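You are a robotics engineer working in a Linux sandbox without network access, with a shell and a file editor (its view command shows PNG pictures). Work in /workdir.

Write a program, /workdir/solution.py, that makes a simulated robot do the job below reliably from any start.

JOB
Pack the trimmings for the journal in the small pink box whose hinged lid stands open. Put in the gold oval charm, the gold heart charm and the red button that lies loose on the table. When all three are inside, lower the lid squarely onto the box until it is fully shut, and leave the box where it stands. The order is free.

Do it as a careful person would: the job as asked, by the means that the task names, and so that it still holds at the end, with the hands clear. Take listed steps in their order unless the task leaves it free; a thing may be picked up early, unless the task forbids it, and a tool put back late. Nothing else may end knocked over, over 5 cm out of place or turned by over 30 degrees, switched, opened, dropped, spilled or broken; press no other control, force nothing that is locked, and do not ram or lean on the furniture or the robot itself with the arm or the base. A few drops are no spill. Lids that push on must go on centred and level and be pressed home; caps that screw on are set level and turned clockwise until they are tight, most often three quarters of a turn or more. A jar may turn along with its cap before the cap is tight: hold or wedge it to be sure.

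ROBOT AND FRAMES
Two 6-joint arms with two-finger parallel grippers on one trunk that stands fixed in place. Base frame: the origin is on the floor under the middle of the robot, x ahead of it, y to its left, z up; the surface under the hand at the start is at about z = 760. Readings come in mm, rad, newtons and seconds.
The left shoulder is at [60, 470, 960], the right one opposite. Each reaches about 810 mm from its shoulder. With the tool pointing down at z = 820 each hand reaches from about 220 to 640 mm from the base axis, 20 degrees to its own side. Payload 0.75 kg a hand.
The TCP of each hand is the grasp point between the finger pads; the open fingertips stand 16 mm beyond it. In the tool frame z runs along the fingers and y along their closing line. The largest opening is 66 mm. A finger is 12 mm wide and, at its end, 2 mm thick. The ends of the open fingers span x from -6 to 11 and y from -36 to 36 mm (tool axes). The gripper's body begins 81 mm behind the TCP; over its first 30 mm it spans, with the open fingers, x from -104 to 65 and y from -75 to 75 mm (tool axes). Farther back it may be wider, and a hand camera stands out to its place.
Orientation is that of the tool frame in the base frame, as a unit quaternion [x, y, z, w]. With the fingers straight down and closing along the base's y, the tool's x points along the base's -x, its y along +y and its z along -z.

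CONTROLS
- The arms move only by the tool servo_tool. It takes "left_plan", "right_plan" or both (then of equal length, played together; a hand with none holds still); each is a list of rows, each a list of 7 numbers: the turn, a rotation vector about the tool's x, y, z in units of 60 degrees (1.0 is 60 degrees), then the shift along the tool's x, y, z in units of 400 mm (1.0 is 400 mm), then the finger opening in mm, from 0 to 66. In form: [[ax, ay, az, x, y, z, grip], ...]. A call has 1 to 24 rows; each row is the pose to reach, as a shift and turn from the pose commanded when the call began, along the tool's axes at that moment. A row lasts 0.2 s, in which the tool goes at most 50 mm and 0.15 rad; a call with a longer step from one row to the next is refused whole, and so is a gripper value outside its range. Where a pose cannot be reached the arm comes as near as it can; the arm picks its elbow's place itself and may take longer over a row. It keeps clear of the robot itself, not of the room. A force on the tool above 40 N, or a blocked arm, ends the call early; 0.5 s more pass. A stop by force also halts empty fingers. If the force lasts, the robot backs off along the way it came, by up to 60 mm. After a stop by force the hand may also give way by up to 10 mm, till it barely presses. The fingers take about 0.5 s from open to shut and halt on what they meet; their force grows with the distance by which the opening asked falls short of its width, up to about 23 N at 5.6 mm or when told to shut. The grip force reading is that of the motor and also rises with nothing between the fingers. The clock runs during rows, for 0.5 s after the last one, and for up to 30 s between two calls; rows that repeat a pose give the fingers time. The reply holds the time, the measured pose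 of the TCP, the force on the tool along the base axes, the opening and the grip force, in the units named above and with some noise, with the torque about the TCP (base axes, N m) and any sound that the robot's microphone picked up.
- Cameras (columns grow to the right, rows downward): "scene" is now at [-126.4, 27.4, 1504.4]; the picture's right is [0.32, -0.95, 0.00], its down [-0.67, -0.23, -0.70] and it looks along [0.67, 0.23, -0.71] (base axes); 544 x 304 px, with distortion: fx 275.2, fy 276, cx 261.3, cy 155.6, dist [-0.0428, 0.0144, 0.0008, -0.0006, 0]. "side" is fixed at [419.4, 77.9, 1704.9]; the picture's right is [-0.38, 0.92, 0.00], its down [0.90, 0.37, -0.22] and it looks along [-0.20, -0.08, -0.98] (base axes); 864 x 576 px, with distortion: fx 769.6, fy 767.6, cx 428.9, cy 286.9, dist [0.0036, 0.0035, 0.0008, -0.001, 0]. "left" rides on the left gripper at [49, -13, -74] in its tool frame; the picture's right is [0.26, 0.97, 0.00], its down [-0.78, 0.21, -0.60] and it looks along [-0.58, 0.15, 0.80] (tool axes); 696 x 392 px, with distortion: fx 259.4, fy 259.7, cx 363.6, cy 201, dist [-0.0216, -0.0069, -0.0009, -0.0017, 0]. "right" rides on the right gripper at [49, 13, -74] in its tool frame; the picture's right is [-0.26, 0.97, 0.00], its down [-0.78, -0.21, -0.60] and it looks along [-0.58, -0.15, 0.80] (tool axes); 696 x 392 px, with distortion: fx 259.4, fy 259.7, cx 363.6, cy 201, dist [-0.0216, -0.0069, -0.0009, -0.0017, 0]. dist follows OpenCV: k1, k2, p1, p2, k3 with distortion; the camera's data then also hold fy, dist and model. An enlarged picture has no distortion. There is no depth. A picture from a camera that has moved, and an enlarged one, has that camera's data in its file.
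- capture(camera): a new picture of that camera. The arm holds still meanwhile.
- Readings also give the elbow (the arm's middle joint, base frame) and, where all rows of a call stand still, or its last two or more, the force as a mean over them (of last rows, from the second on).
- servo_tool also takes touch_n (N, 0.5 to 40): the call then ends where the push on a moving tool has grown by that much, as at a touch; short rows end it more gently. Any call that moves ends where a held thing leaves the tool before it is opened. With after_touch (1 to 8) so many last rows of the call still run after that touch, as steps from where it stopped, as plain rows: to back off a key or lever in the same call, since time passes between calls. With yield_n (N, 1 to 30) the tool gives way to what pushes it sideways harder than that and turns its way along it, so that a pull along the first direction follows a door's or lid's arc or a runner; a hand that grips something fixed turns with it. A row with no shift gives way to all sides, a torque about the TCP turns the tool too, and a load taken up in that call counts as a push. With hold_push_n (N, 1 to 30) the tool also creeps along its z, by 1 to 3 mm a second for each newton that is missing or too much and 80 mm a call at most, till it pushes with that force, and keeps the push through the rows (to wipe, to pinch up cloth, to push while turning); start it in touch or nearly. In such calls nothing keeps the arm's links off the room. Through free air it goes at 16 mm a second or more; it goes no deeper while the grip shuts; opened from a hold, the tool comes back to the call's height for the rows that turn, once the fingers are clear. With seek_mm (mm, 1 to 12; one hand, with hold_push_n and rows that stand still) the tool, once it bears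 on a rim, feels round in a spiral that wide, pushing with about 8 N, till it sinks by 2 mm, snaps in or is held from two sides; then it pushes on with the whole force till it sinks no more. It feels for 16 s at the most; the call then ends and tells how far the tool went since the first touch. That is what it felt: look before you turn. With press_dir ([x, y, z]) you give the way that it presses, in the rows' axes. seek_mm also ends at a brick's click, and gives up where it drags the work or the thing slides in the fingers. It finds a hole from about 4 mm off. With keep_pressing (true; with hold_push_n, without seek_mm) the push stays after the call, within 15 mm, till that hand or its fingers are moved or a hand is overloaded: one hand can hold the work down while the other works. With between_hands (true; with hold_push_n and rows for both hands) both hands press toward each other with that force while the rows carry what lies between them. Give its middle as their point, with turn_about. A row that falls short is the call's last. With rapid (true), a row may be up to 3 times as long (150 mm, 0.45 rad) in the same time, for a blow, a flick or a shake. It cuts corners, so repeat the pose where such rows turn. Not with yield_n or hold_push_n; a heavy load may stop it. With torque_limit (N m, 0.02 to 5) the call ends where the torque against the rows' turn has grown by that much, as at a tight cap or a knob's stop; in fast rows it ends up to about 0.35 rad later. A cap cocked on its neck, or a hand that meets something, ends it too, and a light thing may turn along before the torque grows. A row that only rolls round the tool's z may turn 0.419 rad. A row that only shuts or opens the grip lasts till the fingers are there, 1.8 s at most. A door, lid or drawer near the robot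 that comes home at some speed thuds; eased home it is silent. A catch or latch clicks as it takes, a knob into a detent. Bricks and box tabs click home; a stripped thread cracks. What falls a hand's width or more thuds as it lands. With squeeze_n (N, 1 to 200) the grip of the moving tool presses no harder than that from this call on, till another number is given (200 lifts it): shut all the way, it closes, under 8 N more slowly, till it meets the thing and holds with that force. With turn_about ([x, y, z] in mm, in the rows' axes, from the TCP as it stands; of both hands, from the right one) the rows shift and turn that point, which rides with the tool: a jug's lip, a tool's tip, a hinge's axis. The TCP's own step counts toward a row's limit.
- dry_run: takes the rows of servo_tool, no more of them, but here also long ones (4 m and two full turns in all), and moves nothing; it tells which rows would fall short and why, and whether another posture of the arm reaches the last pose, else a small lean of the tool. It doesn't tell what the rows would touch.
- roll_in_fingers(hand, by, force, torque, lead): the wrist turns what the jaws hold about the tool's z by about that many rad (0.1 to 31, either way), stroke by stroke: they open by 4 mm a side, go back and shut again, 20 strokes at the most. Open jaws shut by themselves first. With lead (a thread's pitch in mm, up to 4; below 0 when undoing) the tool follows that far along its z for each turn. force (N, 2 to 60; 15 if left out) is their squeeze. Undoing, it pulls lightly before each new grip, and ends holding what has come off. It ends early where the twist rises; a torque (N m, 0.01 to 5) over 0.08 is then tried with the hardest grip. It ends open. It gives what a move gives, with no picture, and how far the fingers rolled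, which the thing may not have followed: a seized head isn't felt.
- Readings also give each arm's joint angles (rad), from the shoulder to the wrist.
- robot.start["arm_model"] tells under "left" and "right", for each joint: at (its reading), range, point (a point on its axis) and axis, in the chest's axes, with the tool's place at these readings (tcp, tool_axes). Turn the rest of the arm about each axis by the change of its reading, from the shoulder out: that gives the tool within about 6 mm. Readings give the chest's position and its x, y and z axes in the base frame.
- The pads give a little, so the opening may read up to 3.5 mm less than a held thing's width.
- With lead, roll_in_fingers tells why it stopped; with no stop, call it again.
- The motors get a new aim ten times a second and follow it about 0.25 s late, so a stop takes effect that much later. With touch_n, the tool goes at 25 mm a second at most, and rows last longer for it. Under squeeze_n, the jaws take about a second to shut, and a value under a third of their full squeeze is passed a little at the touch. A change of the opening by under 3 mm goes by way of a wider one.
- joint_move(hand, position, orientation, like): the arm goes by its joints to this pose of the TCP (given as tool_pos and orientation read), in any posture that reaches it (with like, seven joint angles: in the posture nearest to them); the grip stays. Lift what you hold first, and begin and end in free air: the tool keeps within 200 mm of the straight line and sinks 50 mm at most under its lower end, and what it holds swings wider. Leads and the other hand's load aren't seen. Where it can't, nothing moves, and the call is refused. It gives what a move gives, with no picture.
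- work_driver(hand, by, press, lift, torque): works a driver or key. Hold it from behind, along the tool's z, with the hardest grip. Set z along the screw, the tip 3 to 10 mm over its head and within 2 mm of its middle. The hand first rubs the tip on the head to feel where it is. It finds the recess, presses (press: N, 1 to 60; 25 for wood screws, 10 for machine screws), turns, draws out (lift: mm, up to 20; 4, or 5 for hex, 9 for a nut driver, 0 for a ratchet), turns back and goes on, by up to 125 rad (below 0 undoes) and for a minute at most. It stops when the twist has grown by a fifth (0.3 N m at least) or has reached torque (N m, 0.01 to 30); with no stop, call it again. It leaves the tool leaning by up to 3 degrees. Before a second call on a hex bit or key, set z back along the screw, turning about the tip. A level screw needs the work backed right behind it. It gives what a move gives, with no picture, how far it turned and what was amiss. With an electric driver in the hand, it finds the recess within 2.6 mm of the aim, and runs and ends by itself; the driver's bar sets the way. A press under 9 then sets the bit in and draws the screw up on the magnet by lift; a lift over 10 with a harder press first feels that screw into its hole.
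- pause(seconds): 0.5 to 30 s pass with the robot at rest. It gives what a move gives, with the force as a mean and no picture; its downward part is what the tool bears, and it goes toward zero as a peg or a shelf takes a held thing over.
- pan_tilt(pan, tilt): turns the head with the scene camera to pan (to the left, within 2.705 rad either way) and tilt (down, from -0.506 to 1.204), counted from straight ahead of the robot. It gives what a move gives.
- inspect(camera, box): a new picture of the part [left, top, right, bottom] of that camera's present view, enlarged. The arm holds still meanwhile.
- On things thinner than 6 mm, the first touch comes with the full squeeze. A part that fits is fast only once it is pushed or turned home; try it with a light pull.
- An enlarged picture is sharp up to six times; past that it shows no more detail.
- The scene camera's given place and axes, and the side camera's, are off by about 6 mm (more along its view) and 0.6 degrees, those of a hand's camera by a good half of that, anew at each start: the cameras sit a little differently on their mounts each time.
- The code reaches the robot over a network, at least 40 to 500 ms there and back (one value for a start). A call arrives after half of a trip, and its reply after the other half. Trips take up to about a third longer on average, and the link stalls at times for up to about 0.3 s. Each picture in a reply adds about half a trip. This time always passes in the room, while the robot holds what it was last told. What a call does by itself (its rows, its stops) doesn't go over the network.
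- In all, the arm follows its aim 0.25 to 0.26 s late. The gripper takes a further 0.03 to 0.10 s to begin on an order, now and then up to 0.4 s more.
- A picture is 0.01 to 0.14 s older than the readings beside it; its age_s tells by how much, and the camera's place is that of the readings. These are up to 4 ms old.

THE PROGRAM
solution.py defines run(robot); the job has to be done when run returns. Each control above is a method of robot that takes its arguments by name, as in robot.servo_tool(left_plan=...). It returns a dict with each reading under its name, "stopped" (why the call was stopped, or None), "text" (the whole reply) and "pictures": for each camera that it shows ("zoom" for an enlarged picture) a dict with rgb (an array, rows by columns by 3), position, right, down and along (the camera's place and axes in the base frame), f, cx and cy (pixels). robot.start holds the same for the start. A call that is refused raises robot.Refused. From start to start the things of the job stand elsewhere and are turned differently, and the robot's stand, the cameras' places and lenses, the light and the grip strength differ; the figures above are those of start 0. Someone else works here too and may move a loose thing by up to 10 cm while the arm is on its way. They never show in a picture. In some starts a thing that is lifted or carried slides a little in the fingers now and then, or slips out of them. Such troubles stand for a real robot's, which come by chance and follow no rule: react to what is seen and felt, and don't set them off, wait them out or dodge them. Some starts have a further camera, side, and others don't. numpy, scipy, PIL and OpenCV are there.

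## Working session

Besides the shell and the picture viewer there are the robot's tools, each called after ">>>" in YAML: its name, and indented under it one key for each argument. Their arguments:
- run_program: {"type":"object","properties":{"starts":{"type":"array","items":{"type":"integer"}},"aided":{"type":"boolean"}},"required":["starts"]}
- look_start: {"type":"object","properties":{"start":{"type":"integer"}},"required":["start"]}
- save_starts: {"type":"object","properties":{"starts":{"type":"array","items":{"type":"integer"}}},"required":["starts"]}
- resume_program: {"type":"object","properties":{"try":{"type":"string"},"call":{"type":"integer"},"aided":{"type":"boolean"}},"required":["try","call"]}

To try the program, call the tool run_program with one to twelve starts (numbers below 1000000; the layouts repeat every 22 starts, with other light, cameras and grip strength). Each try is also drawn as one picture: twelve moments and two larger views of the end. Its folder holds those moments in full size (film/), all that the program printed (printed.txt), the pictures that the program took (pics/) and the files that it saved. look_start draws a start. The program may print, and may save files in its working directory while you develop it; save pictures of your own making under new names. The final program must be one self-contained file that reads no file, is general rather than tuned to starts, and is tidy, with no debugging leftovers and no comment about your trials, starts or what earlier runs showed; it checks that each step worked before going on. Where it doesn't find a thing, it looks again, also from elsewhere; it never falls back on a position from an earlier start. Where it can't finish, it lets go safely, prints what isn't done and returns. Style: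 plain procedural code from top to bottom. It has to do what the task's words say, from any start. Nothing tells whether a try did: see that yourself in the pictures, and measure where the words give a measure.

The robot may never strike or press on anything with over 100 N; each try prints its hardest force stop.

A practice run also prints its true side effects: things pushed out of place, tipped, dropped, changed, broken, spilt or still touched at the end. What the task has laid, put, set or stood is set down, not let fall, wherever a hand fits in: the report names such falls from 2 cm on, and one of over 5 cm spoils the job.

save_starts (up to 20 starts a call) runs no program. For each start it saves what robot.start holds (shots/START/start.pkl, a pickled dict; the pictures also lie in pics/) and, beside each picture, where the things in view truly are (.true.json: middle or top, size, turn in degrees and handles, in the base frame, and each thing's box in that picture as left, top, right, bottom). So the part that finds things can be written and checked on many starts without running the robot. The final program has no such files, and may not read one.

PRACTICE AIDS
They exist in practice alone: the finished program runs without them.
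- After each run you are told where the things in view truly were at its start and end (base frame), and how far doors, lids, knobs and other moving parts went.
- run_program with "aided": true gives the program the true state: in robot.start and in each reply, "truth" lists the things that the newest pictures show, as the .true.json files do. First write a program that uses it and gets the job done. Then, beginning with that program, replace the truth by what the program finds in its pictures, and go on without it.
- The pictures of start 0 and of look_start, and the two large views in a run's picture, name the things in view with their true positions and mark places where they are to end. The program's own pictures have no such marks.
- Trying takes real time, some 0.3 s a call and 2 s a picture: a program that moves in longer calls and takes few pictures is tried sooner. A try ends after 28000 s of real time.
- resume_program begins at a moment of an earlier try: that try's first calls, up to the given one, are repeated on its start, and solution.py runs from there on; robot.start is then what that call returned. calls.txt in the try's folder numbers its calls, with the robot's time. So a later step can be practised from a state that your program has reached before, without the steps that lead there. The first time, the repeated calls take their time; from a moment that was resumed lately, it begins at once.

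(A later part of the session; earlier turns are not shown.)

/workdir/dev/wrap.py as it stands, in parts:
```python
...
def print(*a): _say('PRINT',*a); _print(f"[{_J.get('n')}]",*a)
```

```bash
cd /workdir; sed -n 1230,1560p solution.py
```

```text
        lose_box(job)
    job["gauged"].add(hand)
    for view in views:
        place_camera(job, view)
        note_things(job, view)


def scan(job):
    """Look the desk over, a view at a time: with the fixed cameras, then with the hands in and round the box."""
    box = job["est"][BOX].copy()
    yield
    for camera, place in product(fixed_cameras(job), [box[:3], *ring(box[:3], 200, 6)]):
        for hand in HANDS:
            park(job, hand)
        close = zoom(job, snap(job, camera), place, 170)
        if close:
            yield note_things(job, close)
    near = from_box(box, np.array([(0, 0, WALL), (0, 85, 0), (110, 0, 0), (0, -90, 0), (-110, 0, 0)]))
    for place in [*near, *ring(box[:3], 220)]:
        able = [hand for hand in HANDS if job["access"][hand] < np.inf]
        hand = min(able or HANDS, key=lambda hand: length(place - SHOULDER[hand]))
        if plan_look(job, hand, ring(place, 30))[0] < TOO_TIGHT:
            bring_in(job, hand)
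            yield note_things(job, go_to_see(job, hand, ring(place, 30)))


def locate(job, name):
    """Find a trimming and confirm it from close above. Gives the hand that did so, which is the one to take it."""
    for _ in scan(job):
        postures = []
        while name in job["things"] and len(postures) < 3:
            hand = choose_hand(job, job["things"][name])
            bring_in(job, hand)
            place = job["things"].pop(name)["at"]
            view = go_to_see(job, hand, ring(place, 22), postures)
            postures.append(view["joints"])
            track_box(job, view)
            if name in note_things(job, view) and length(job["things"][name]["at"] - place) < 25:
                job["litter"] = litter_edges(job, view, place)
                return hand
    return None


def sight(job, hand, name):
    """Look at a trimming again on the way down to it."""
    before = job["things"][name]
    thing = job["things"][name] = look(job, hand).get(name, before)
    if thing is before or length(thing["at"] - before["at"]) > 12:
        raise Setback(f"the {name} is not where it was seen")
    return thing


# ---------------------------------------------------------------- the steps

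def slide_out(job, hand, name, axes, shift):
    """Put the fingertips on a trimming that lies awkwardly, a little behind its middle, and draw it into the open."""
    thing = sight(job, hand, name)
    top = grasp_pose(job, thing, axes)[0] + THICK * UP - 3 * shift / length(shift)
    set_grip(job, hand, TIPS_TOGETHER)
    for height in (9, 3):
        home_in(job, hand, backed((top, axes), height))
    touch_down(job, hand)
    job["things"][name] = dict(thing, at=thing["at"] + shift)
    at = pose_now(job, hand)[0]
    path = straight((at - 5 * UP, axes), (at + shift - UP, axes), 5)
    for k in range(0, len(path), 4):
        follow(job, hand, path[k:k + 4])
    rise(job, hand, 40)


def pinch_up(job, hand, name, axes):
    for height in (8, 3):
        home_in(job, hand, backed(grasp_pose(job, sight(job, hand, name), axes), height))
    touch_down(job, hand)
    thing = sight(job, hand, name)
    aside, off_centre, _ = (grasp_pose(job, thing, axes)[0] - pose_now(job, hand)[0]) * [1, 1, 0] @ axes
    if abs(aside) > 4 or abs(off_centre) > 8:
        raise Setback(f"the fingers came down beside the {name}")
    set_grip(job, hand, 0)
    if not holds_thing(job, hand):
        job["misses"].append(thing["at"])
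        raise Setback(f"the fingers missed the {name}")
    job["load"] = {"hand": hand, "name": name, "thing": job["things"].pop(name), "rim": ring(0, 14) @ axes + TIP}
    rise(job, hand, OVER_TABLE)


def pick_up(job, name):
    hand = locate(job, name)
    if not hand:
        raise Setback(f"the {name} is not to be seen")
    thing = job["things"][name]
    if over_floor(job["est"][BOX], thing["at"]):
        job["packed"].add(name)
        return
    cost, axes, opening, shift = plan_fetch(job, hand, thing)
    angle = better_lid_angle(job, thing, cost)
    if angle:
        swing_lid(job, angle)
        return
    if not cost < TOO_TIGHT + onward_cost(job, hand):
        raise Setback(f"there is no room to get at the {name}")
    travel(job, hand, backed(grasp_pose(job, thing, axes), 70), opening)
    glide(job, hand, backed(grasp_pose(job, sight(job, hand, name), axes), 28), 8)
    if shift is None:
        pinch_up(job, hand, name, axes)
    else:
        slide_out(job, hand, name, axes, shift)


def check_load(job):
    """If the held trimming is gone, it is first sought under the hand."""
    load = job["load"]
    if not holds_thing(job, load["hand"]):
        below = np.r_[tip_of(pose_now(job, load["hand"]))[:2], job["est"][BOX][2]]
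        job["things"][load["name"]], job["load"] = dict(load["thing"], at=below), None
        raise Setback(f"the {load['name']} slipped out of the fingers")


def put_down(job):
    """Set the held trimming down in the box; or on the table, if it goes in much better with the other hand or once
    the lid is wide open again."""
    check_load(job)
    hand, name, rim = job["load"]["hand"], job["load"]["name"], job["load"]["rim"]
    box, opening = job["est"][BOX].copy(), round(job["reading"][hand + "_grip_width"]) + 9
    cost, goal = plan_drop(job, hand, rim, opening, floor_spots(box))
    taker = min(HANDS, key=job["access"].get)
    if cost > RELAY_COST + job["access"][taker] and (taker != hand or lid_is_tipped(job)):
        cost, goal = min((cost, goal), plan_relay(job, hand, taker, rim, opening), key=lambda plan: plan[0])
    if cost > TOO_TIGHT:
        job["access"] = None
        raise Setback(f"there is no room to set the {name} down")
    entry = backed(goal, OVER_RIM - WALL)
    path = plan_carry(job, hand, entry, rim)
    if not path:
        travel(job, hand, entry)
    for k in range(0, len(path), 6):
        follow(job, hand, path[k:k + 6])
        check_load(job)
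    look(job, hand)
    for height in (24, 10, 1):
        glide(job, hand, backed(rebased(goal, box, job["est"][BOX]), height), 6)
        check_load(job)
    place = tip_of(pose_now(job, hand))
    set_grip(job, hand, opening)
    job["things"][name], job["load"] = dict(job["load"]["thing"], at=place), None
    rise(job, hand, 70)
    set_grip(job, hand, 66)
    look(job, hand)
    if over_floor(job["est"][BOX], job["things"][name]["at"]):
        job["packed"].add(name)


def check_contents(job, hand):
    """See every trimming in the box. One that does not show there may lie under another; it must not lie outside."""
    unseen, postures = set(TRIMMINGS), []
    while unseen and len(postures) < 3:
        seen = view_box(job, hand, postures)
        postures.append(joints(job, hand))
        unseen -= {name for name in seen if over_floor(job["est"][BOX], seen[name]["at"])}
    job["things"] = {name: thing for name, thing in job["things"].items() if name not in unseen}
    for _ in scan(job):
        if unseen <= set(job["things"]):
            break
    for name in sorted(unseen & set(job["things"])):
        if locate(job, name) and not over_floor(job["est"][BOX], job["things"][name]["at"]):
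            job["packed"].discard(name)
            raise Setback(f"the {name} is not in the box")


def ready_for_lid(job):
    """Bring in the hand that best reaches the lid. Gives that hand and its settings for lowering the lid."""
    plans = [plan_lid(job, hand) + (hand,) for hand in HANDS]
    plans = [plan for plan in plans if plan[0] < TOO_TIGHT]
    if not plans:
        raise Setback("neither hand reaches the lid")
    _, settings, hand = min(plans, key=lambda plan: plan[0] + 5 * job["lid misses"].count(plan[2]))
    bring_in(job, hand)
    return hand, settings


def lead_lid(job, hand, settings, angle):
    """Take the lid's edge loosely between the fingers and lead it to an angle. Near the rim the hand draws off
    early if the lid is heard to be down, or if a finger bears on the box, which could tip it."""
    for height in (50, 24, 0):
        if job["est"][BOX][4] < LID_FALLS:
            raise Setback("the lid no longer stands open")
        stages = lid_stages(job["est"][BOX][4], angle, *settings[:2])
        poses = list(zip(*lid_poses(job["est"][BOX], stages, *settings[2:])))
        openings = 4 * np.round(stages[:, 3] / 4)
        if height == 50:
            travel(job, hand, backed(poses[0], height), openings[0])
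        else:
            glide(job, hand, backed(poses[0], height), 8)
        look(job, hand)
    for k in range(1, len(poses), 4):
        follow(job, hand, poses[k:k + 4], openings[k:k + 4])
        if stages[k, 0] < 15 * DEG and ("thud" in job["reading"]["text"] or upward_force(job, hand) > 7.5):
            at, axes = pose_now(job, hand)
            glide(job, hand, (at + box_axes(job["est"][BOX]) @ [0, -15, 2], axes), 3)
            return


def swing_lid(job, angle):
    """Lead the lid to an angle at which its hinge holds it up, aiming a little lower to stay off its stop."""
    hand, settings = ready_for_lid(job)
    lead_lid(job, hand, settings, angle - 3 * DEG)
    view_box(job, hand)
    if abs(job["est"][BOX][4] - angle) > 10 * DEG:
        raise Setback("the lid did not follow the fingers")


def press_lid(job, hand, settings):
    """Push a lid that has stayed ajar down with the fingertips, till they feel it bear on the box."""
    box = job["est"][BOX]
    axes = lid_poses(box, lid_stages(LID_OPEN, 0, *settings[:2]), *settings[2:])[1][-1]
    poses = [tip_at(from_box(box, swung(np.array([settings[4], -20, LID[1, 2] + 5]), angle)), axes)
             for angle in np.linspace(box[4] + 15 * DEG, 0, 10)]
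    travel(job, hand, poses[0], TIPS_TOGETHER)
    follow(job, hand, poses)
    touch_down(job, hand)


def shut_lid(job):
    hand, settings = ready_for_lid(job)
    view_box(job, hand)
    if job["est"][BOX][4] > LID_FALLS:
        check_contents(job, hand)
        bring_in(job, hand)
        lead_lid(job, hand, settings, 0)
    else:
        press_lid(job, hand, settings)
    view_box(job, hand)
    view_box(job, hand, [joints(job, hand)])
    job["shut"] = job["est"][BOX][4] < LID_SHUT
    if not job["shut"]:
        job["lid misses"].append(hand)
        raise Setback("the lid is not shut")


def get_clear(job):
    """Set down whatever is held, open the fingers and lift both hands out of the way."""
    if job["load"]:
        hand, job["load"] = job["load"]["hand"], None
        pose = pose_now(job, hand)
        skin = gripper_points(32)
        for drop in np.arange(0, height_of(job, pose) - WALL, 2):
            if clearance(job["est"][BOX], backed(pose, -2), skin) > 2:
                pose = backed(pose, -2)
        glide(job, hand, pose, 6)
    for hand in HANDS:
        if job["grip"][hand] == 0:
            set_grip(job, hand, max(job["reading"][hand + "_grip_width"], 10) + 9)
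        rise(job, hand, SAFE_HEIGHT)


def next_task(job, setbacks):
    """The name of the trimming to pack next, or "lid", or None once nothing is left that can be done."""
    if job["load"]:
        tasks = [job["load"]["name"]]
    else:
        tasks = [name for name in TRIMMINGS if name not in job["packed"]] or ["lid"] * (not job["shut"])
    return min((task for task in tasks if setbacks.count(task) < MOST_SETBACKS),
               key=lambda task: setbacks.count(task) // 3, default=None)


def work_on(job, task):
    if not (job["load"] and job["access"]):
        get_clear(job)
    if not job["access"]:
        find_box(job)
    if task == "lid":
        shut_lid(job)
    elif job["est"][BOX][4] < LID_FALLS:
        lose_box(job)
    else:
        for _ in range(7):
            if not job["load"]:
                pick_up(job, task)
            if job["load"]:
                put_down(job)
            if task in job["packed"]:
                return
        raise Setback(f"the {task} is not in the box yet")


def new_job(robot):
    """All that the program knows and keeps track of."""
    job = {"robot": robot, "reading": robot.start,
           "aim": {}, "grip": {},  # per hand: commanded pose and opening
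           "way": {}, "surplus": {},  # per hand: each joint's last direction and usual surplus lead
           "cast": {}, "mount": {}, "lens": {},  # per camera: colour cast, mount error, view from the tool
           "gauged": set(), "access": None,  # the hands that have measured the box, their costs of getting into it
           "things": {}, "bare": None, "litter": np.zeros((0, 3)),  # trimmings seen, free and cluttered places
           "failed": {}, "misses": [], "lid misses": [],  # postures, places and hands with which it went wrong
           "load": None, "packed": set(), "shut": False}
    for hand in HANDS:
        job["aim"][hand], job["grip"][hand], job["failed"][hand] = read_pose(job, hand), 66, []
        job["way"][hand], job["surplus"][hand], job["mount"][hand] = np.zeros((3, 6))
        lens = job["lens"][hand] = mounted(bare_view(robot.start["pictures"][hand]), hand, np.zeros(6))
        lens["free"] = cv2.erode(free_of_fingers(lens, 66), np.ones((21, 21)), borderValue=0)
    x, y, _ = (job["aim"]["left"][0] + job["aim"]["right"][0]) / 2
    job["est"] = np.r_[np.zeros(12), x + 50, y, TABLE, 0, LID_OPEN]
    job["cov"] = np.diag(np.r_[ZERO_SPREAD, ZERO_SPREAD, 1, 1, 2, 0.01, 0.01]) ** 2
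    return job


def run(robot):
    job, setbacks = new_job(robot), []
    while task := next_task(job, setbacks):
        try:
            work_on(job, task)
        except (Setback, robot.Refused) as trouble:
            print("Setback:", trouble)
            setbacks.append(task)
            for hand in HANDS:
                job["failed"][hand].append(joints(job, hand))
    try:
        get_clear(job)
        for hand in HANDS:
            park(job, hand)
    except (Setback, robot.Refused) as trouble:
        print("The hands may not be clear:", trouble)
    undone = [f"the {name} is not in the box" for name in TRIMMINGS if name not in job["packed"]]
    undone += [] if job["shut"] else ["the lid is not shut"]
    print("Not done: " + ", ".join(undone) if undone else "The trimmings are in the box and its lid is shut.")
```

```bash
cd /workdir; python - <<'P'
import ast,re
s=open('solution.py').read(); t=ast.parse(s)
print('long lines',[i+1 for i,l in enumerate(s.splitlines()) if len(l)>120])
loads={}
for n in ast.walk(t):
    if isinstance(n,ast.Name) and isinstance(n.ctx,ast.Load): loads[n.id]=loads.get(n.id,0)+1
for n in t.body:
    if isinstance(n,(ast.FunctionDef,ast.ClassDef)) and n.name not in loads: print('unused def',n.name)
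    if isinstance(n,ast.Assign):
        for m in ast.walk(n):
            if isinstance(m,ast.Name) and isinstance(m.ctx,ast.Store) and m.id not in loads: print('unused const',m.id)
    if isinstance(n,(ast.Import,ast.ImportFrom)):
        for a in n.names:
            if (a.asname or a.name) not in loads: print('unused import',a.name)
for f in t.body:
    if isinstance(f,ast.FunctionDef):
        st={m.id for m in ast.walk(f) if isinstance(m,ast.Name) and isinstance(m.ctx,ast.Store)}|{a.arg for a in f.args.args}
        ld={m.id for m in ast.walk(f) if isinstance(m,ast.Name) and isinstance(m.ctx,ast.Load)}
        u=st-ld-{'_'}
        if u: print('unused local',f.name,u)
print(re.findall(r'open\(|pickle|imwrite|truth|import os|import sys|time\.',s))
P
md5sum solution.py; cp solution.py /tmp/final_candidate.py
```

```text
long lines []
unused def run
unused local get_clear {'drop'}
[]
3d7e1149574fbe3f0d804c36f75918ec  solution.py
```

```bash
cd /workdir; sed -i 's/for drop in np.arange(0, height_of/for _ in np.arange(0, height_of/' src/e_steps.py; dev/build.sh; md5sum solution.py; cp solution.py /tmp/final_candidate.py; ls runs | tail -3
```

```text
1554 lines
3d0ee096a4bf5245cf840209ddd55408  solution.py
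025_start1019
025_start1020
025_start1021
```

>>> run_program:
  starts: [2000,2001,2002,2003,2004,2005,2006,2007,2008,2009,2010]

```text
start 2000: the program ran to its end; ended at 271 s after 153 calls; force stops 0; side effects: none; picture: runs/026_start2000/film.png
truly, at the start (base frame, mm): oval charm middle [475.0, 203.0, 761.0], turned 121.0 degrees; box of brass charms middle [360.0, 30.0, 778.0], turned 26.0 degrees; heart charm middle [366.0, -166.0, 761.0], turned -153.0 degrees; button middle [313.0, -148.0, 762.0], turned -30.0 degrees; lid of the box of brass charms middle [334.0, 84.0, 842.0], turned to 105.0 degrees (shut 0.0, open 105.0); square acrylic block middle [552.0, -271.0, 770.0], turned -77.0 degrees; long lettering stamp middle [552.0, -271.0, 764.0], turned 103.0 degrees; pink ledger card middle [615.0, -67.0, 763.0], turned -82.0 degrees; scrap paper sheet middle [655.0, -28.0, 763.0], its own corners [[522.0, 119.0, 763.0], [565.0, -204.0, 763.0], [789.0, -174.0, 763.0], [746.0, 149.0, 763.0]], 100% lying open; 11 Janvier 1896 date stamp middle [744.0, 184.0, 769.0], turned -80.0 degrees; No 7 number stamp middle [741.0, 228.0, 769.0], turned -80.0 degrees
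truly, at the end (base frame, mm): oval charm middle [377.0, 30.0, 765.0], turned 29.0 degrees; box of brass charms middle [358.0, 32.0, 778.0], turned 26.0 degrees; heart charm middle [378.0, 64.0, 765.0], turned 60.0 degrees; button middle [342.0, 35.0, 766.0], turned -168.0 degrees; lid of the box of brass charms middle [360.0, 28.0, 799.0], turned to -0.0 degrees (shut 0.0, open 105.0); square acrylic block middle [552.0, -271.0, 770.0], turned -77.0 degrees; ink pad lid middle [614.0, -378.0, 766.0], turned -4.0 degrees; long lettering stamp middle [552.0, -271.0, 764.0], turned 103.0 degrees; manila tag middle [535.0, 705.0, 760.0], turned -82.0 degrees; white tag middle [540.0, -710.0, 760.0], turned -96.0 degrees
truly, parts that move: lid of the box of brass charms turns from 0 (shut) to 105 (open) degrees: 105 at the start, -0 to 105 on the way, -0 at the end
The trimmings are in the box and its lid is shut.

start 2001: the program ran to its end; ended at 615 s after 323 calls; force stops 0; side effects: none; picture: runs/026_start2001/film.png
truly, at the start (base frame, mm): oval charm middle [354.0, 112.0, 761.0], turned 13.0 degrees; box of brass charms middle [454.0, 82.0, 778.0], turned 104.0 degrees; heart charm middle [399.0, -130.0, 761.0], turned 9.0 degrees; button middle [266.0, -104.0, 762.0], turned 54.0 degrees; lid of the box of brass charms middle [396.0, 68.0, 842.0], turned to 105.0 degrees (shut 0.0, open 105.0); square acrylic block middle [552.0, -222.0, 770.0], turned -77.0 degrees; long lettering stamp middle [552.0, -222.0, 764.0], turned 103.0 degrees; pink ledger card middle [615.0, -17.0, 763.0], turned -82.0 degrees; black ink pad middle [659.0, -209.0, 771.0], turned -74.0 degrees; scrap paper sheet middle [656.0, 22.0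, 763.0], its own corners [[522.0, 169.0, 763.0], [565.0, -154.0, 763.0], [789.0, -124.0, 763.0], [746.0, 199.0, 763.0]], 100% lying open; ink pad lid middle [614.0, -328.0, 766.0], turned -4.0 degrees
truly, at the end (base frame, mm): oval charm middle [450.0, 50.0, 765.0], turned -57.0 degrees; box of brass charms middle [450.0, 81.0, 778.0], turned 105.0 degrees; button middle [442.0, 89.0, 769.0], turned 144.0 degrees; lid of the box of brass charms middle [454.0, 82.0, 799.0], turned to -0.0 degrees (shut 0.0, open 105.0); white tag middle [540.0, -660.0, 760.0], turned -96.0 degrees; ink pad lid middle [614.0, -328.0, 766.0], turned -4.0 degrees; manila tag middle [535.0, 755.0, 760.0], turned -82.0 degrees; square acrylic block middle [552.0, -222.0, 770.0], turned -77.0 degrees; long lettering stamp middle [552.0, -222.0, 764.0], turned 103.0 degrees; heat tool switch middle [660.0, -671.0, 820.0], slid to 0.0 (shut 0.0, open 12.0)
truly, parts that move: lid of the box of brass charms turns from 0 (shut) to 105 (open) degrees: 105 at the start, -0 to 105 on the way, -0 at the end; heat tool switch slides from 0 (shut) to 12 (open) mm: 0 at the start, 0 to 0 on the way, 0 at the end
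The trimmings are in the box and its lid is shut.

start 2002: the program ran to its end; ended at 262 s after 146 calls; force stops 0; side effects: none; picture: runs/026_start2002/film.png
truly, at the start (base frame, mm): oval charm middle [373.0, 187.0, 761.0], turned -171.0 degrees; box of brass charms middle [414.0, -7.0, 778.0], turned 68.0 degrees; heart charm middle [461.0, -194.0, 761.0], turned 48.0 degrees; button middle [404.0, -151.0, 762.0], turned 116.0 degrees; lid of the box of brass charms middle [359.0, 16.0, 842.0], turned to 105.0 degrees (shut 0.0, open 105.0); square acrylic block middle [552.0, -171.0, 770.0], turned -77.0 degrees; long lettering stamp middle [552.0, -171.0, 764.0], turned 103.0 degrees; ink pad lid middle [614.0, -278.0, 766.0], turned -4.0 degrees; pink ledger card middle [615.0, 33.0, 763.0], turned -82.0 degrees; black ink pad middle [659.0, -159.0, 771.0], turned -74.0 degrees; scrap paper sheet middle [655.0, 72.0, 763.0], its own corners [[522.0, 219.0, 763.0], [565.0, -104.0, 763.0], [789.0, -74.0, 763.0], [746.0, 249.0, 763.0]], 100% lying open
truly, at the end (base frame, mm): oval charm middle [397.0, 21.0, 765.0], turned 132.0 degrees; box of brass charms middle [410.0, -9.0, 778.0], turned 67.0 degrees; heart charm middle [402.0, -14.0, 765.0], turned 162.0 degrees; button middle [425.0, 11.0, 766.0], turned 20.0 degrees; lid of the box of brass charms middle [414.0, -11.0, 799.0], turned to -0.0 degrees (shut 0.0, open 105.0); white tag middle [540.0, -610.0, 760.0], turned -96.0 degrees; heat tool switch middle [660.0, -621.0, 820.0], slid to 0.0 (shut 0.0, open 12.0); heat tool middle [660.0, -608.0, 788.0], turned -90.0 degrees; heat tool cord middle [462.0, -796.0, 765.0]; kraft backing card middle [535.0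, -750.0, 760.0], turned -86.0 degrees; ink pad lid middle [614.0, -278.0, 766.0], turned -4.0 degrees
truly, parts that move: lid of the box of brass charms turns from 0 (shut) to 105 (open) degrees: 105 at the start, -0 to 105 on the way, -0 at the end; heat tool switch slides from 0 (shut) to 12 (open) mm: 0 at the start, 0 to 0 on the way, 0 at the end
Setback: the left arm stopped short: stopped in row 7 (left hand): the held thing left the tool; the commanded pose is now the measured one
Setback: the oval charm slipped out of the fingers
The trimmings are in the box and its lid is shut.

start 2003: the program ran to its end; ended at 602 s after 409 calls; force stops 0; side effects: none; picture: runs/026_start2003/film.png
truly, at the start (base frame, mm): oval charm middle [447.0, 158.0, 761.0], turned 104.0 degrees; box of brass charms middle [356.0, 90.0, 778.0], turned -66.0 degrees; heart charm middle [390.0, -152.0, 761.0], turned -109.0 degrees; button middle [361.0, -81.0, 762.0], turned -68.0 degrees; lid of the box of brass charms middle [410.0, 115.0, 842.0], turned to 105.0 degrees (shut 0.0, open 105.0); square acrylic block middle [552.0, -171.0, 770.0], turned -77.0 degrees; long lettering stamp middle [552.0, -171.0, 764.0], turned 103.0 degrees; ink pad lid middle [614.0, -278.0, 766.0], turned -4.0 degrees; pink ledger card middle [615.0, 33.0, 763.0], turned -82.0 degrees; black ink pad middle [659.0, -159.0, 771.0], turned -74.0 degrees
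truly, at the end (base frame, mm): oval charm middle [342.0, 102.0, 765.0], turned -69.0 degrees; box of brass charms middle [357.0, 89.0, 778.0], turned -66.0 degrees; heart charm middle [356.0, 120.0, 765.0], turned 51.0 degrees; button middle [365.0, 80.0, 766.0], turned 53.0 degrees; lid of the box of brass charms middle [354.0, 87.0, 799.0], turned to -0.0 degrees (shut 0.0, open 105.0); white tag middle [540.0, -610.0, 760.0], turned -96.0 degrees; heat tool switch middle [660.0, -621.0, 820.0], slid to 0.0 (shut 0.0, open 12.0); ink pad lid middle [614.0, -278.0, 766.0], turned -4.0 degrees; heat tool middle [660.0, -608.0, 788.0], turned -90.0 degrees; heat tool cord middle [462.0, -796.0, 765.0]; kraft backing card middle [535.0, -750.0, 760.0], turned -86.0 degrees
truly, parts that move: lid of the box of brass charms turns from 0 (shut) to 105 (open) degrees: 105 at the start, -0 to 105 on the way, -0 at the end; heat tool switch slides from 0 (shut) to 12 (open) mm: 0 at the start, 0 to 0 on the way, 0 at the end
Setback: the left arm stopped short: stopped in row 14 (left hand): the held thing left the tool; the commanded pose is now the measured one
Setback: the oval charm slipped out of the fingers
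Setback: the oval charm is not where it was seen
The trimmings are in the box and its lid is shut.

start 2004: the program ran to its end; ended at 324 s after 191 calls; force stops 0; side effects: none; picture: runs/026_start2004/film.png
truly, at the start (base frame, mm): oval charm middle [451.0, 205.0, 761.0], turned 107.0 degrees; box of brass charms middle [375.0, -36.0, 778.0], turned -87.0 degrees; heart charm middle [455.0, -118.0, 761.0], turned -70.0 degrees; button middle [291.0, -9.0, 762.0], turned -30.0 degrees; lid of the box of brass charms middle [435.0, -33.0, 842.0], turned to 105.0 degrees (shut 0.0, open 105.0); square acrylic block middle [552.0, -172.0, 770.0], turned -77.0 degrees; long lettering stamp middle [552.0, -172.0, 764.0], turned 103.0 degrees; pink ledger card middle [616.0, 33.0, 763.0], turned -82.0 degrees; ink pad lid middle [614.0, -278.0, 766.0], turned -4.0 degrees; black ink pad middle [659.0, -159.0, 771.0], turned -74.0 degrees; scrap paper sheet middle [656.0, 72.0, 763.0], its own corners [[522.0, 219.0, 763.0], [565.0, -104.0, 763.0], [789.0, -74.0, 763.0], [746.0, 249.0, 763.0]], 100% lying open
truly, at the end (base frame, mm): oval charm middle [394.0, -60.0, 765.0], turned 79.0 degrees; box of brass charms middle [378.0, -34.0, 778.0], turned -88.0 degrees; heart charm middle [375.0, 0.0, 765.0], turned -162.0 degrees; button middle [390.0, -34.0, 766.0], turned -31.0 degrees; lid of the box of brass charms middle [374.0, -35.0, 799.0], turned to -0.0 degrees (shut 0.0, open 105.0); white tag middle [540.0, -610.0, 760.0], turned -96.0 degrees; heat tool switch middle [660.0, -621.0, 820.0], slid to 0.0 (shut 0.0, open 12.0); ink pad lid middle [614.0, -278.0, 766.0], turned -4.0 degrees; heat tool middle [660.0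, -608.0, 788.0], turned -90.0 degrees; heat tool cord middle [462.0, -796.0, 765.0]; kraft backing card middle [535.0, -750.0, 760.0], turned -86.0 degrees
truly, parts that move: lid of the box of brass charms turns from 0 (shut) to 105 (open) degrees: 105 at the start, -0 to 105 on the way, -0 at the end; heat tool switch slides from 0 (shut) to 12 (open) mm: 0 at the start, 0 to 0 on the way, 0 at the end
The trimmings are in the box and its lid is shut.

start 2005: the program ran to its end; ended at 437 s after 224 calls; force stops 0; side effects: none; picture: runs/026_start2005/film.png
truly, at the start (base frame, mm): oval charm middle [493.0, 152.0, 761.0], turned 49.0 degrees; box of brass charms middle [378.0, 55.0, 778.0], turned 23.0 degrees; heart charm middle [485.0, -69.0, 761.0], turned -137.0 degrees; button middle [405.0, -33.0, 762.0], turned -83.0 degrees; lid of the box of brass charms middle [354.0, 110.0, 842.0], turned to 105.0 degrees (shut 0.0, open 105.0); square acrylic block middle [602.0, -172.0, 770.0], turned -77.0 degrees; long lettering stamp middle [602.0, -172.0, 764.0], turned 103.0 degrees; pink ledger card middle [666.0, 33.0, 763.0], turned -82.0 degrees; scrap paper sheet middle [706.0, 72.0, 763.0], its own corners [[572.0, 219.0, 763.0], [615.0, -104.0, 763.0], [839.0, -74.0, 763.0], [796.0, 249.0, 763.0]], 100% lying open; ink pad lid middle [664.0, -278.0, 766.0], turned -4.0 degrees; black ink pad middle [709.0, -159.0, 771.0], turned -74.0 degrees
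truly, at the end (base frame, mm): oval charm middle [363.0, 54.0, 765.0], turned 178.0 degrees; box of brass charms middle [378.0, 59.0, 778.0], turned 24.0 degrees; heart charm middle [400.0, 71.0, 765.0], turned -37.0 degrees; button middle [374.0, 75.0, 767.0], turned -119.0 degrees; lid of the box of brass charms middle [379.0, 55.0, 799.0], turned to -0.0 degrees (shut 0.0, open 105.0); white tag middle [590.0, -610.0, 760.0], turned -96.0 degrees
truly, parts that move: lid of the box of brass charms turns from 0 (shut) to 105 (open) degrees: 105 at the start, -0 to 105 on the way, -0 at the end
Setback: the oval charm is not where it was seen
The trimmings are in the box and its lid is shut.

start 2006: the program ran to its end; ended at 329 s after 180 calls; force stops 0; side effects: none; picture: runs/026_start2006/film.png
truly, at the start (base frame, mm): oval charm middle [504.0, 213.0, 761.0], turned -29.0 degrees; box of brass charms middle [446.0, 85.0, 778.0], turned 60.0 degrees; heart charm middle [413.0, -210.0, 761.0], turned 33.0 degrees; button middle [326.0, -175.0, 762.0], turned 20.0 degrees; lid of the box of brass charms middle [394.0, 115.0, 842.0], turned to 105.0 degrees (shut 0.0, open 105.0); square acrylic block middle [552.0, -171.0, 770.0], turned -77.0 degrees; long lettering stamp middle [552.0, -171.0, 764.0], turned 103.0 degrees; pink ledger card middle [615.0, 33.0, 763.0], turned -82.0 degrees; scrap paper sheet middle [655.0, 72.0, 763.0], its own corners [[522.0, 219.0, 763.0], [565.0, -104.0, 763.0], [789.0, -74.0, 763.0], [746.0, 249.0, 763.0]], 100% lying open; black ink pad middle [659.0, -159.0, 771.0], turned -74.0 degrees; ink pad lid middle [614.0, -278.0, 766.0], turned -4.0 degrees; craft mat middle [748.0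, 66.0, 761.0], turned -90.0 degrees; 11 Janvier 1896 date stamp middle [744.0, 284.0, 769.0], turned -80.0 degrees; No 7 number stamp middle [741.0, 328.0, 769.0], turned -80.0 degrees; Fevrier month stamp middle [767.0, 278.0, 769.0], turned -80.0 degrees
truly, at the end (base frame, mm): oval charm middle [431.0, 56.0, 765.0], turned -109.0 degrees; box of brass charms middle [438.0, 84.0, 778.0], turned 58.0 degrees; heart charm middle [459.0, 112.0, 765.0], turned -51.0 degrees; button middle [452.0, 85.0, 766.0], turned -96.0 degrees; lid of the box of brass charms middle [442.0, 81.0, 799.0], turned to -0.0 degrees (shut 0.0, open 105.0); white tag middle [540.0, -610.0, 760.0], turned -96.0 degrees; heat tool switch middle [660.0, -621.0, 820.0], slid to 0.0 (shut 0.0, open 12.0); ink pad lid middle [614.0, -278.0, 766.0], turned -4.0 degrees; heat tool middle [660.0, -608.0, 788.0], turned -90.0 degrees; kraft backing card middle [535.0, -750.0, 760.0], turned -86.0 degrees; heat tool cord middle [462.0, -796.0, 765.0]
truly, parts that move: lid of the box of brass charms turns from 0 (shut) to 105 (open) degrees: 105 at the start, -0 to 105 on the way, -0 at the end; heat tool switch slides from 0 (shut) to 12 (open) mm: 0 at the start, 0 to 0 on the way, 0 at the end
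The trimmings are in the box and its lid is shut.

start 2007: the program ran to its end; ended at 290 s after 163 calls; force stops 0; side effects: none; picture: runs/026_start2007/film.png
truly, at the start (base frame, mm): oval charm middle [504.0, 145.0, 761.0], turned 30.0 degrees; box of brass charms middle [398.0, 5.0, 778.0], turned 85.0 degrees; heart charm middle [472.0, -143.0, 761.0], turned -163.0 degrees; button middle [435.0, -168.0, 762.0], turned 111.0 degrees; lid of the box of brass charms middle [338.0, 10.0, 842.0], turned to 105.0 degrees (shut 0.0, open 105.0); square acrylic block middle [602.0, -222.0, 770.0], turned -77.0 degrees; long lettering stamp middle [602.0, -222.0, 764.0], turned 103.0 degrees; manila tag middle [585.0, 755.0, 760.0], turned -82.0 degrees; pink ledger card middle [665.0, -17.0, 763.0], turned -82.0 degrees; ink pad lid middle [664.0, -328.0, 766.0], turned -4.0 degrees; black ink pad middle [709.0, -209.0, 771.0], turned -74.0 degrees; scrap paper sheet middle [706.0, 22.0, 763.0], its own corners [[572.0, 169.0, 763.0], [615.0, -154.0, 763.0], [839.0, -124.0, 763.0], [796.0, 199.0, 763.0]], 100% lying open
truly, at the end (base frame, mm): oval charm middle [384.0, -23.0, 765.0], turned -72.0 degrees; box of brass charms middle [392.0, 4.0, 778.0], turned 84.0 degrees; heart charm middle [383.0, 34.0, 765.0], turned 161.0 degrees; button middle [396.0, 4.0, 766.0], turned -166.0 degrees; lid of the box of brass charms middle [396.0, 4.0, 799.0], turned to -0.0 degrees (shut 0.0, open 105.0); white tag middle [590.0, -660.0, 760.0], turned -96.0 degrees
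truly, parts that move: lid of the box of brass charms turns from 0 (shut) to 105 (open) degrees: 105 at the start, -0 to 105 on the way, -0 at the end
The trimmings are in the box and its lid is shut.

start 2008: the program ran to its end; ended at 311 s after 150 calls; force stops 0; side effects: none; picture: runs/026_start2008/film.png
truly, at the start (base frame, mm): oval charm middle [475.0, 146.0, 761.0], turned 84.0 degrees; box of brass charms middle [460.0, 5.0, 778.0], turned 81.0 degrees; heart charm middle [482.0, -187.0, 761.0], turned -149.0 degrees; button middle [465.0, -234.0, 762.0], turned 65.0 degrees; lid of the box of brass charms middle [401.0, 14.0, 842.0], turned to 105.0 degrees (shut 0.0, open 105.0); square acrylic block middle [602.0, -172.0, 770.0], turned -77.0 degrees; long lettering stamp middle [602.0, -172.0, 764.0], turned 103.0 degrees; pink ledger card middle [666.0, 33.0, 763.0], turned -82.0 degrees; ink pad lid middle [664.0, -278.0, 766.0], turned -4.0 degrees; scrap paper sheet middle [706.0, 72.0, 763.0], its own corners [[572.0, 219.0, 763.0], [615.0, -104.0, 763.0], [839.0, -74.0, 763.0], [796.0, 249.0, 763.0]], 100% lying open; black ink pad middle [709.0, -159.0, 771.0], turned -74.0 degrees
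truly, at the end (base frame, mm): oval charm middle [458.0, -28.0, 765.0], turned 105.0 degrees; box of brass charms middle [456.0, 6.0, 778.0], turned 80.0 degrees; heart charm middle [462.0, 35.0, 765.0], turned 151.0 degrees; button middle [442.0, 12.0, 766.0], turned 156.0 degrees; lid of the box of brass charms middle [460.0, 6.0, 799.0], turned to -0.0 degrees (shut 0.0, open 105.0); white tag middle [590.0, -610.0, 760.0], turned -96.0 degrees
truly, parts that move: lid of the box of brass charms turns from 0 (shut) to 105 (open) degrees: 105 at the start, -0 to 105 on the way, -0 at the end; heat tool switch slides from 0 (shut) to 12 (open) mm: 0 at the start, 0 to 0 on the way, 0 at the end
The trimmings are in the box and its lid is shut.

start 2009: the program ran to its end; ended at 424 s after 204 calls; force stops 0; side effects: none; picture: runs/026_start2009/film.png
truly, at the start (base frame, mm): oval charm middle [471.0, 14.0, 761.0], turned -103.0 degrees; box of brass charms middle [349.0, 73.0, 778.0], turned -23.0 degrees; heart charm middle [436.0, -87.0, 761.0], turned 38.0 degrees; button middle [384.0, -136.0, 762.0], turned 1.0 degrees; lid of the box of brass charms middle [372.0, 128.0, 842.0], turned to 105.0 degrees (shut 0.0, open 105.0); square acrylic block middle [552.0, -222.0, 770.0], turned -77.0 degrees; long lettering stamp middle [552.0, -222.0, 764.0], turned 103.0 degrees; pink ledger card middle [615.0, -17.0, 763.0], turned -82.0 degrees; scrap paper sheet middle [656.0, 22.0, 763.0], its own corners [[522.0, 169.0, 763.0], [565.0, -154.0, 763.0], [789.0, -124.0, 763.0], [746.0, 199.0, 763.0]], 100% lying open; 11 Janvier 1896 date stamp middle [744.0, 234.0, 769.0], turned -80.0 degrees; No 7 number stamp middle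 [741.0, 278.0, 769.0], turned -80.0 degrees; black ink pad middle [659.0, -209.0, 771.0], turned -74.0 degrees; ink pad lid middle [614.0, -328.0, 766.0], turned -4.0 degrees; Fevrier month stamp middle [767.0, 228.0, 769.0], turned -80.0 degrees
truly, at the end (base frame, mm): oval charm middle [378.0, 72.0, 765.0], turned -43.0 degrees; box of brass charms middle [349.0, 76.0, 778.0], turned -24.0 degrees; heart charm middle [336.0, 100.0, 765.0], turned 39.0 degrees; button middle [349.0, 74.0, 766.0], turned 166.0 degrees; lid of the box of brass charms middle [347.0, 72.0, 799.0], turned to -0.0 degrees (shut 0.0, open 105.0); white tag middle [540.0, -660.0, 760.0], turned -96.0 degrees; ink pad lid middle [614.0, -328.0, 766.0], turned -4.0 degrees; square acrylic block middle [552.0, -222.0, 770.0], turned -77.0 degrees; long lettering stamp middle [552.0, -222.0, 764.0], turned 103.0 degrees; manila tag middle [535.0, 755.0, 760.0], turned -82.0 degrees; heat tool switch middle [660.0, -671.0, 820.0], slid to 0.0 (shut 0.0, open 12.0)
truly, parts that move: lid of the box of brass charms turns from 0 (shut) to 105 (open) degrees: 105 at the start, -0 to 105 on the way, -0 at the end; heat tool switch slides from 0 (shut) to 12 (open) mm: 0 at the start, 0 to 0 on the way, 0 at the end
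Setback: the oval charm is not where it was seen
The trimmings are in the box and its lid is shut.

start 2010: the program ran to its end; ended at 534 s after 306 calls; force stops 0; side effects: none; picture: runs/026_start2010/film.png
truly, at the start (base frame, mm): oval charm middle [340.0, 182.0, 761.0], turned 103.0 degrees; box of brass charms middle [398.0, 84.0, 778.0], turned -115.0 degrees; heart charm middle [354.0, -161.0, 761.0], turned 41.0 degrees; button middle [380.0, -25.0, 762.0], turned 65.0 degrees; lid of the box of brass charms middle [452.0, 59.0, 842.0], turned to 105.0 degrees (shut 0.0, open 105.0); square acrylic block middle [552.0, -171.0, 770.0], turned -77.0 degrees; long lettering stamp middle [552.0, -171.0, 764.0], turned 103.0 degrees; pink ledger card middle [615.0, 33.0, 763.0], turned -82.0 degrees; black ink pad middle [659.0, -159.0, 771.0], turned -74.0 degrees; ink pad lid middle [614.0, -278.0, 766.0], turned -4.0 degrees; scrap paper sheet middle [655.0, 72.0, 763.0], its own corners [[522.0, 219.0, 763.0], [565.0, -104.0, 763.0], [789.0, -74.0, 763.0], [746.0, 249.0, 763.0]], 100% lying open
truly, at the end (base frame, mm): oval charm middle [331.0, 97.0, 765.0], turned 90.0 degrees; box of brass charms middle [313.0, 72.0, 778.0], turned -107.0 degrees; heart charm middle [315.0, 56.0, 765.0], turned -23.0 degrees; button middle [323.0, 59.0, 769.0], turned 140.0 degrees; lid of the box of brass charms middle [309.0, 73.0, 799.0], turned to -0.0 degrees (shut 0.0, open 105.0); white tag middle [540.0, -610.0, 760.0], turned -96.0 degrees; heat tool switch middle [660.0, -621.0, 820.0], slid to 0.0 (shut 0.0, open 12.0); ink pad lid middle [614.0, -278.0, 766.0], turned -4.0 degrees; heat tool middle [660.0, -608.0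, 788.0], turned -90.0 degrees; kraft backing card middle [535.0, -750.0, 760.0], turned -86.0 degrees; heat tool cord middle [462.0, -796.0, 765.0]
truly, parts that move: lid of the box of brass charms turns from 0 (shut) to 105 (open) degrees: 105 at the start, -0 to 105 on the way, -0 at the end; heat tool switch slides from 0 (shut) to 12 (open) mm: 0 at the start, 0 to 0 on the way, 0 at the end
Setback: the box is not as it was seen before
The trimmings are in the box and its lid is shut.
```

```bash
cd /workdir; ls runs/026_start2001 ; ls runs/026_start2001/pics | grep png | tail -32; tail -5 runs/026_start2001/calls.txt | cut -c1-250; for s in runs/026_start*; do echo $s $(grep -ci thud $s/calls.txt); done; ls runs/026_start2010/pics | grep png | head -40
```

```text
calls.txt
film
film.png
pics
printed.txt
solution.py
284_side.png
285_zoom.png
286_side.png
287_zoom.png
288_side.png
289_zoom.png
290_side.png
291_zoom.png
292_side.png
293_zoom.png
294_side.png
295_zoom.png
296_side.png
297_zoom.png
299_left.png
301_left.png
303_left.png
305_left.png
309_right.png
313_left.png
315_left.png
317_left.png
319_left.png
321_left.png
327_right.png
329_right.png
331_right.png
335_left.png
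337_left.png
340_left.png
361_left.png
363_left.png
319 601.6 s capture
320 608.1 s servo_tool
321 608.4 s capture
322 611.0 s servo_tool
323 614.9 s servo_tool
runs/026_start2000 0
runs/026_start2001 0
runs/026_start2002 0
runs/026_start2003 0
runs/026_start2004 0
runs/026_start2005 0
runs/026_start2006 0
runs/026_start2007 0
runs/026_start2008 0
runs/026_start2009 0
runs/026_start2010 0
000_left.png
000_right.png
000_scene.png
000_side.png
005_scene.png
006_zoom.png
009_left.png
011_left.png
015_left.png
020_left.png
023_left.png
027_left.png
035_scene.png
036_zoom.png
040_left.png
044_left.png
047_left.png
051_left.png
055_left.png
059_left.png
061_left.png
081_left.png
084_left.png
086_left.png
090_left.png
099_left.png
106_left.png
114_left.png
123_right.png
126_right.png
130_right.png
133_right.png
136_right.png
139_right.png
141_right.png
143_right.png
151_right.png
158_right.png
165_right.png
169_right.png
```

View /workdir/runs/026_start2010/film.png

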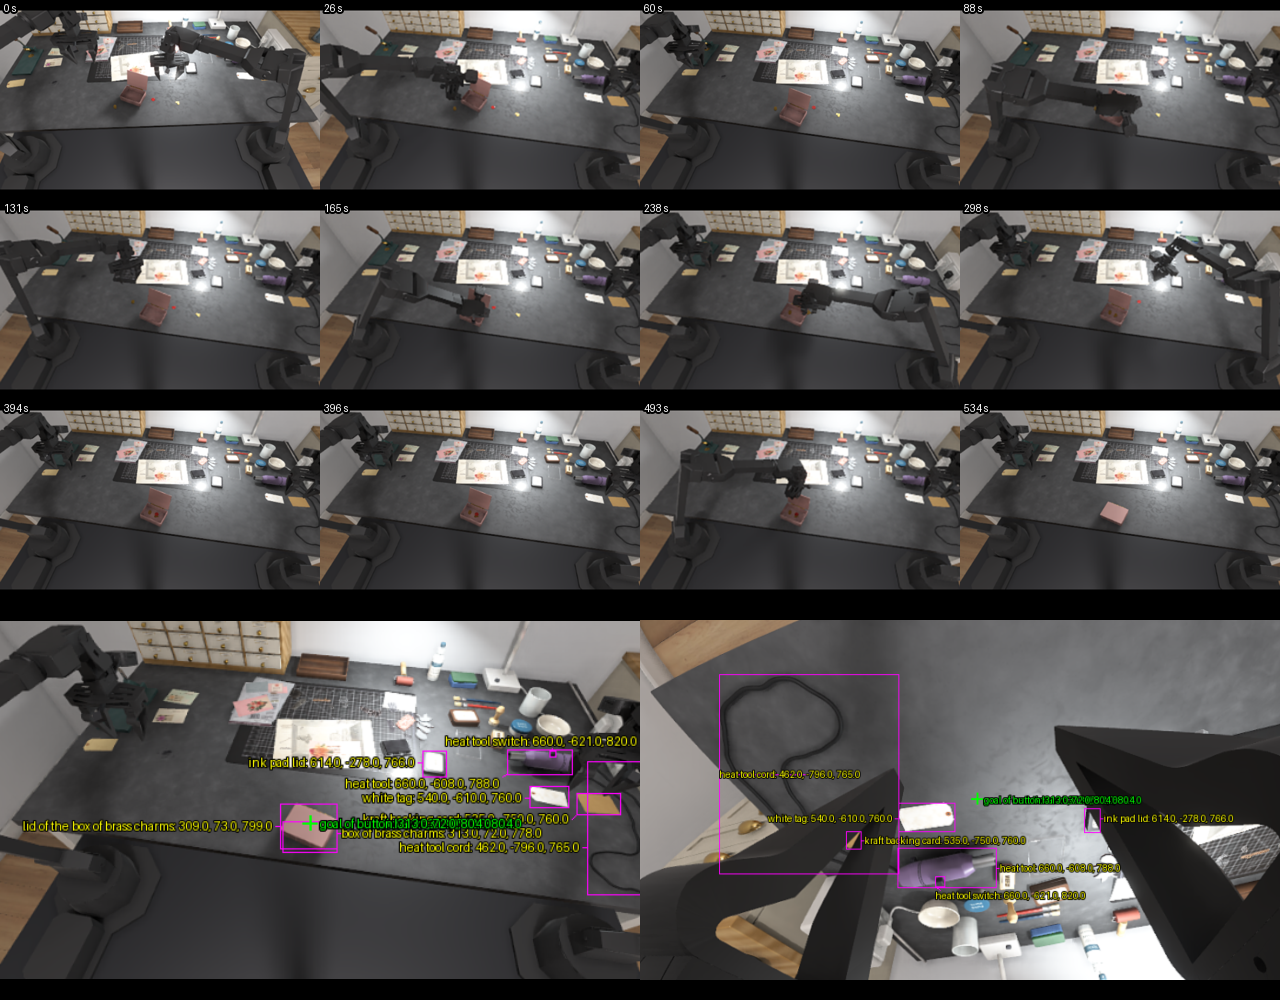

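```bash
cd /workdir; ls runs/026_start2001/pics | grep png | sed -n '50,100p' | tr '\n' ' '; python - <<'P'
import cv2,numpy as np
def tile(fs,cols,sc):
    ims=[]
    for f in fs:
        im=cv2.resize(cv2.imread(f),(int(696*sc),int(392*sc)),interpolation=cv2.INTER_AREA)
        cv2.putText(im,f.split('start')[1].replace('/pics/',' '),(4,16),0,0.5,(0,255,255),1); ims.append(im)
    return np.vstack([np.hstack(ims[i:i+cols]) for i in range(0,len(ims),cols)])
a=['runs/026_start2010/pics/%s.png'%n for n in ('011_left','015_left','020_left','023_left','027_left','040_left')]
b=['runs/026_start2001/pics/%s.png'%n for n in ('299_left','301_left','303_left','305_left','335_left','337_left')]
cv2.imwrite('dev/m.png',tile(a+b,3,0.75))
P
```

```text
261_left.png 263_left.png 265_left.png 270_scene.png 271_zoom.png 272_scene.png 273_zoom.png 274_scene.png 275_zoom.png 276_scene.png 277_zoom.png 278_scene.png 279_zoom.png 280_scene.png 281_zoom.png 282_scene.png 283_zoom.png 284_side.png 285_zoom.png 286_side.png 287_zoom.png 288_side.png 289_zoom.png 290_side.png 291_zoom.png 292_side.png 293_zoom.png 294_side.png 295_zoom.png 296_side.png 297_zoom.png 299_left.png 301_left.png 303_left.png 305_left.png 309_right.png 313_left.png 315_left.png 317_left.png 319_left.png 321_left.png 327_right.png 329_right.png 331_right.png 335_left.png 337_left.png 340_left.png 361_left.png 363_left.png 
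```

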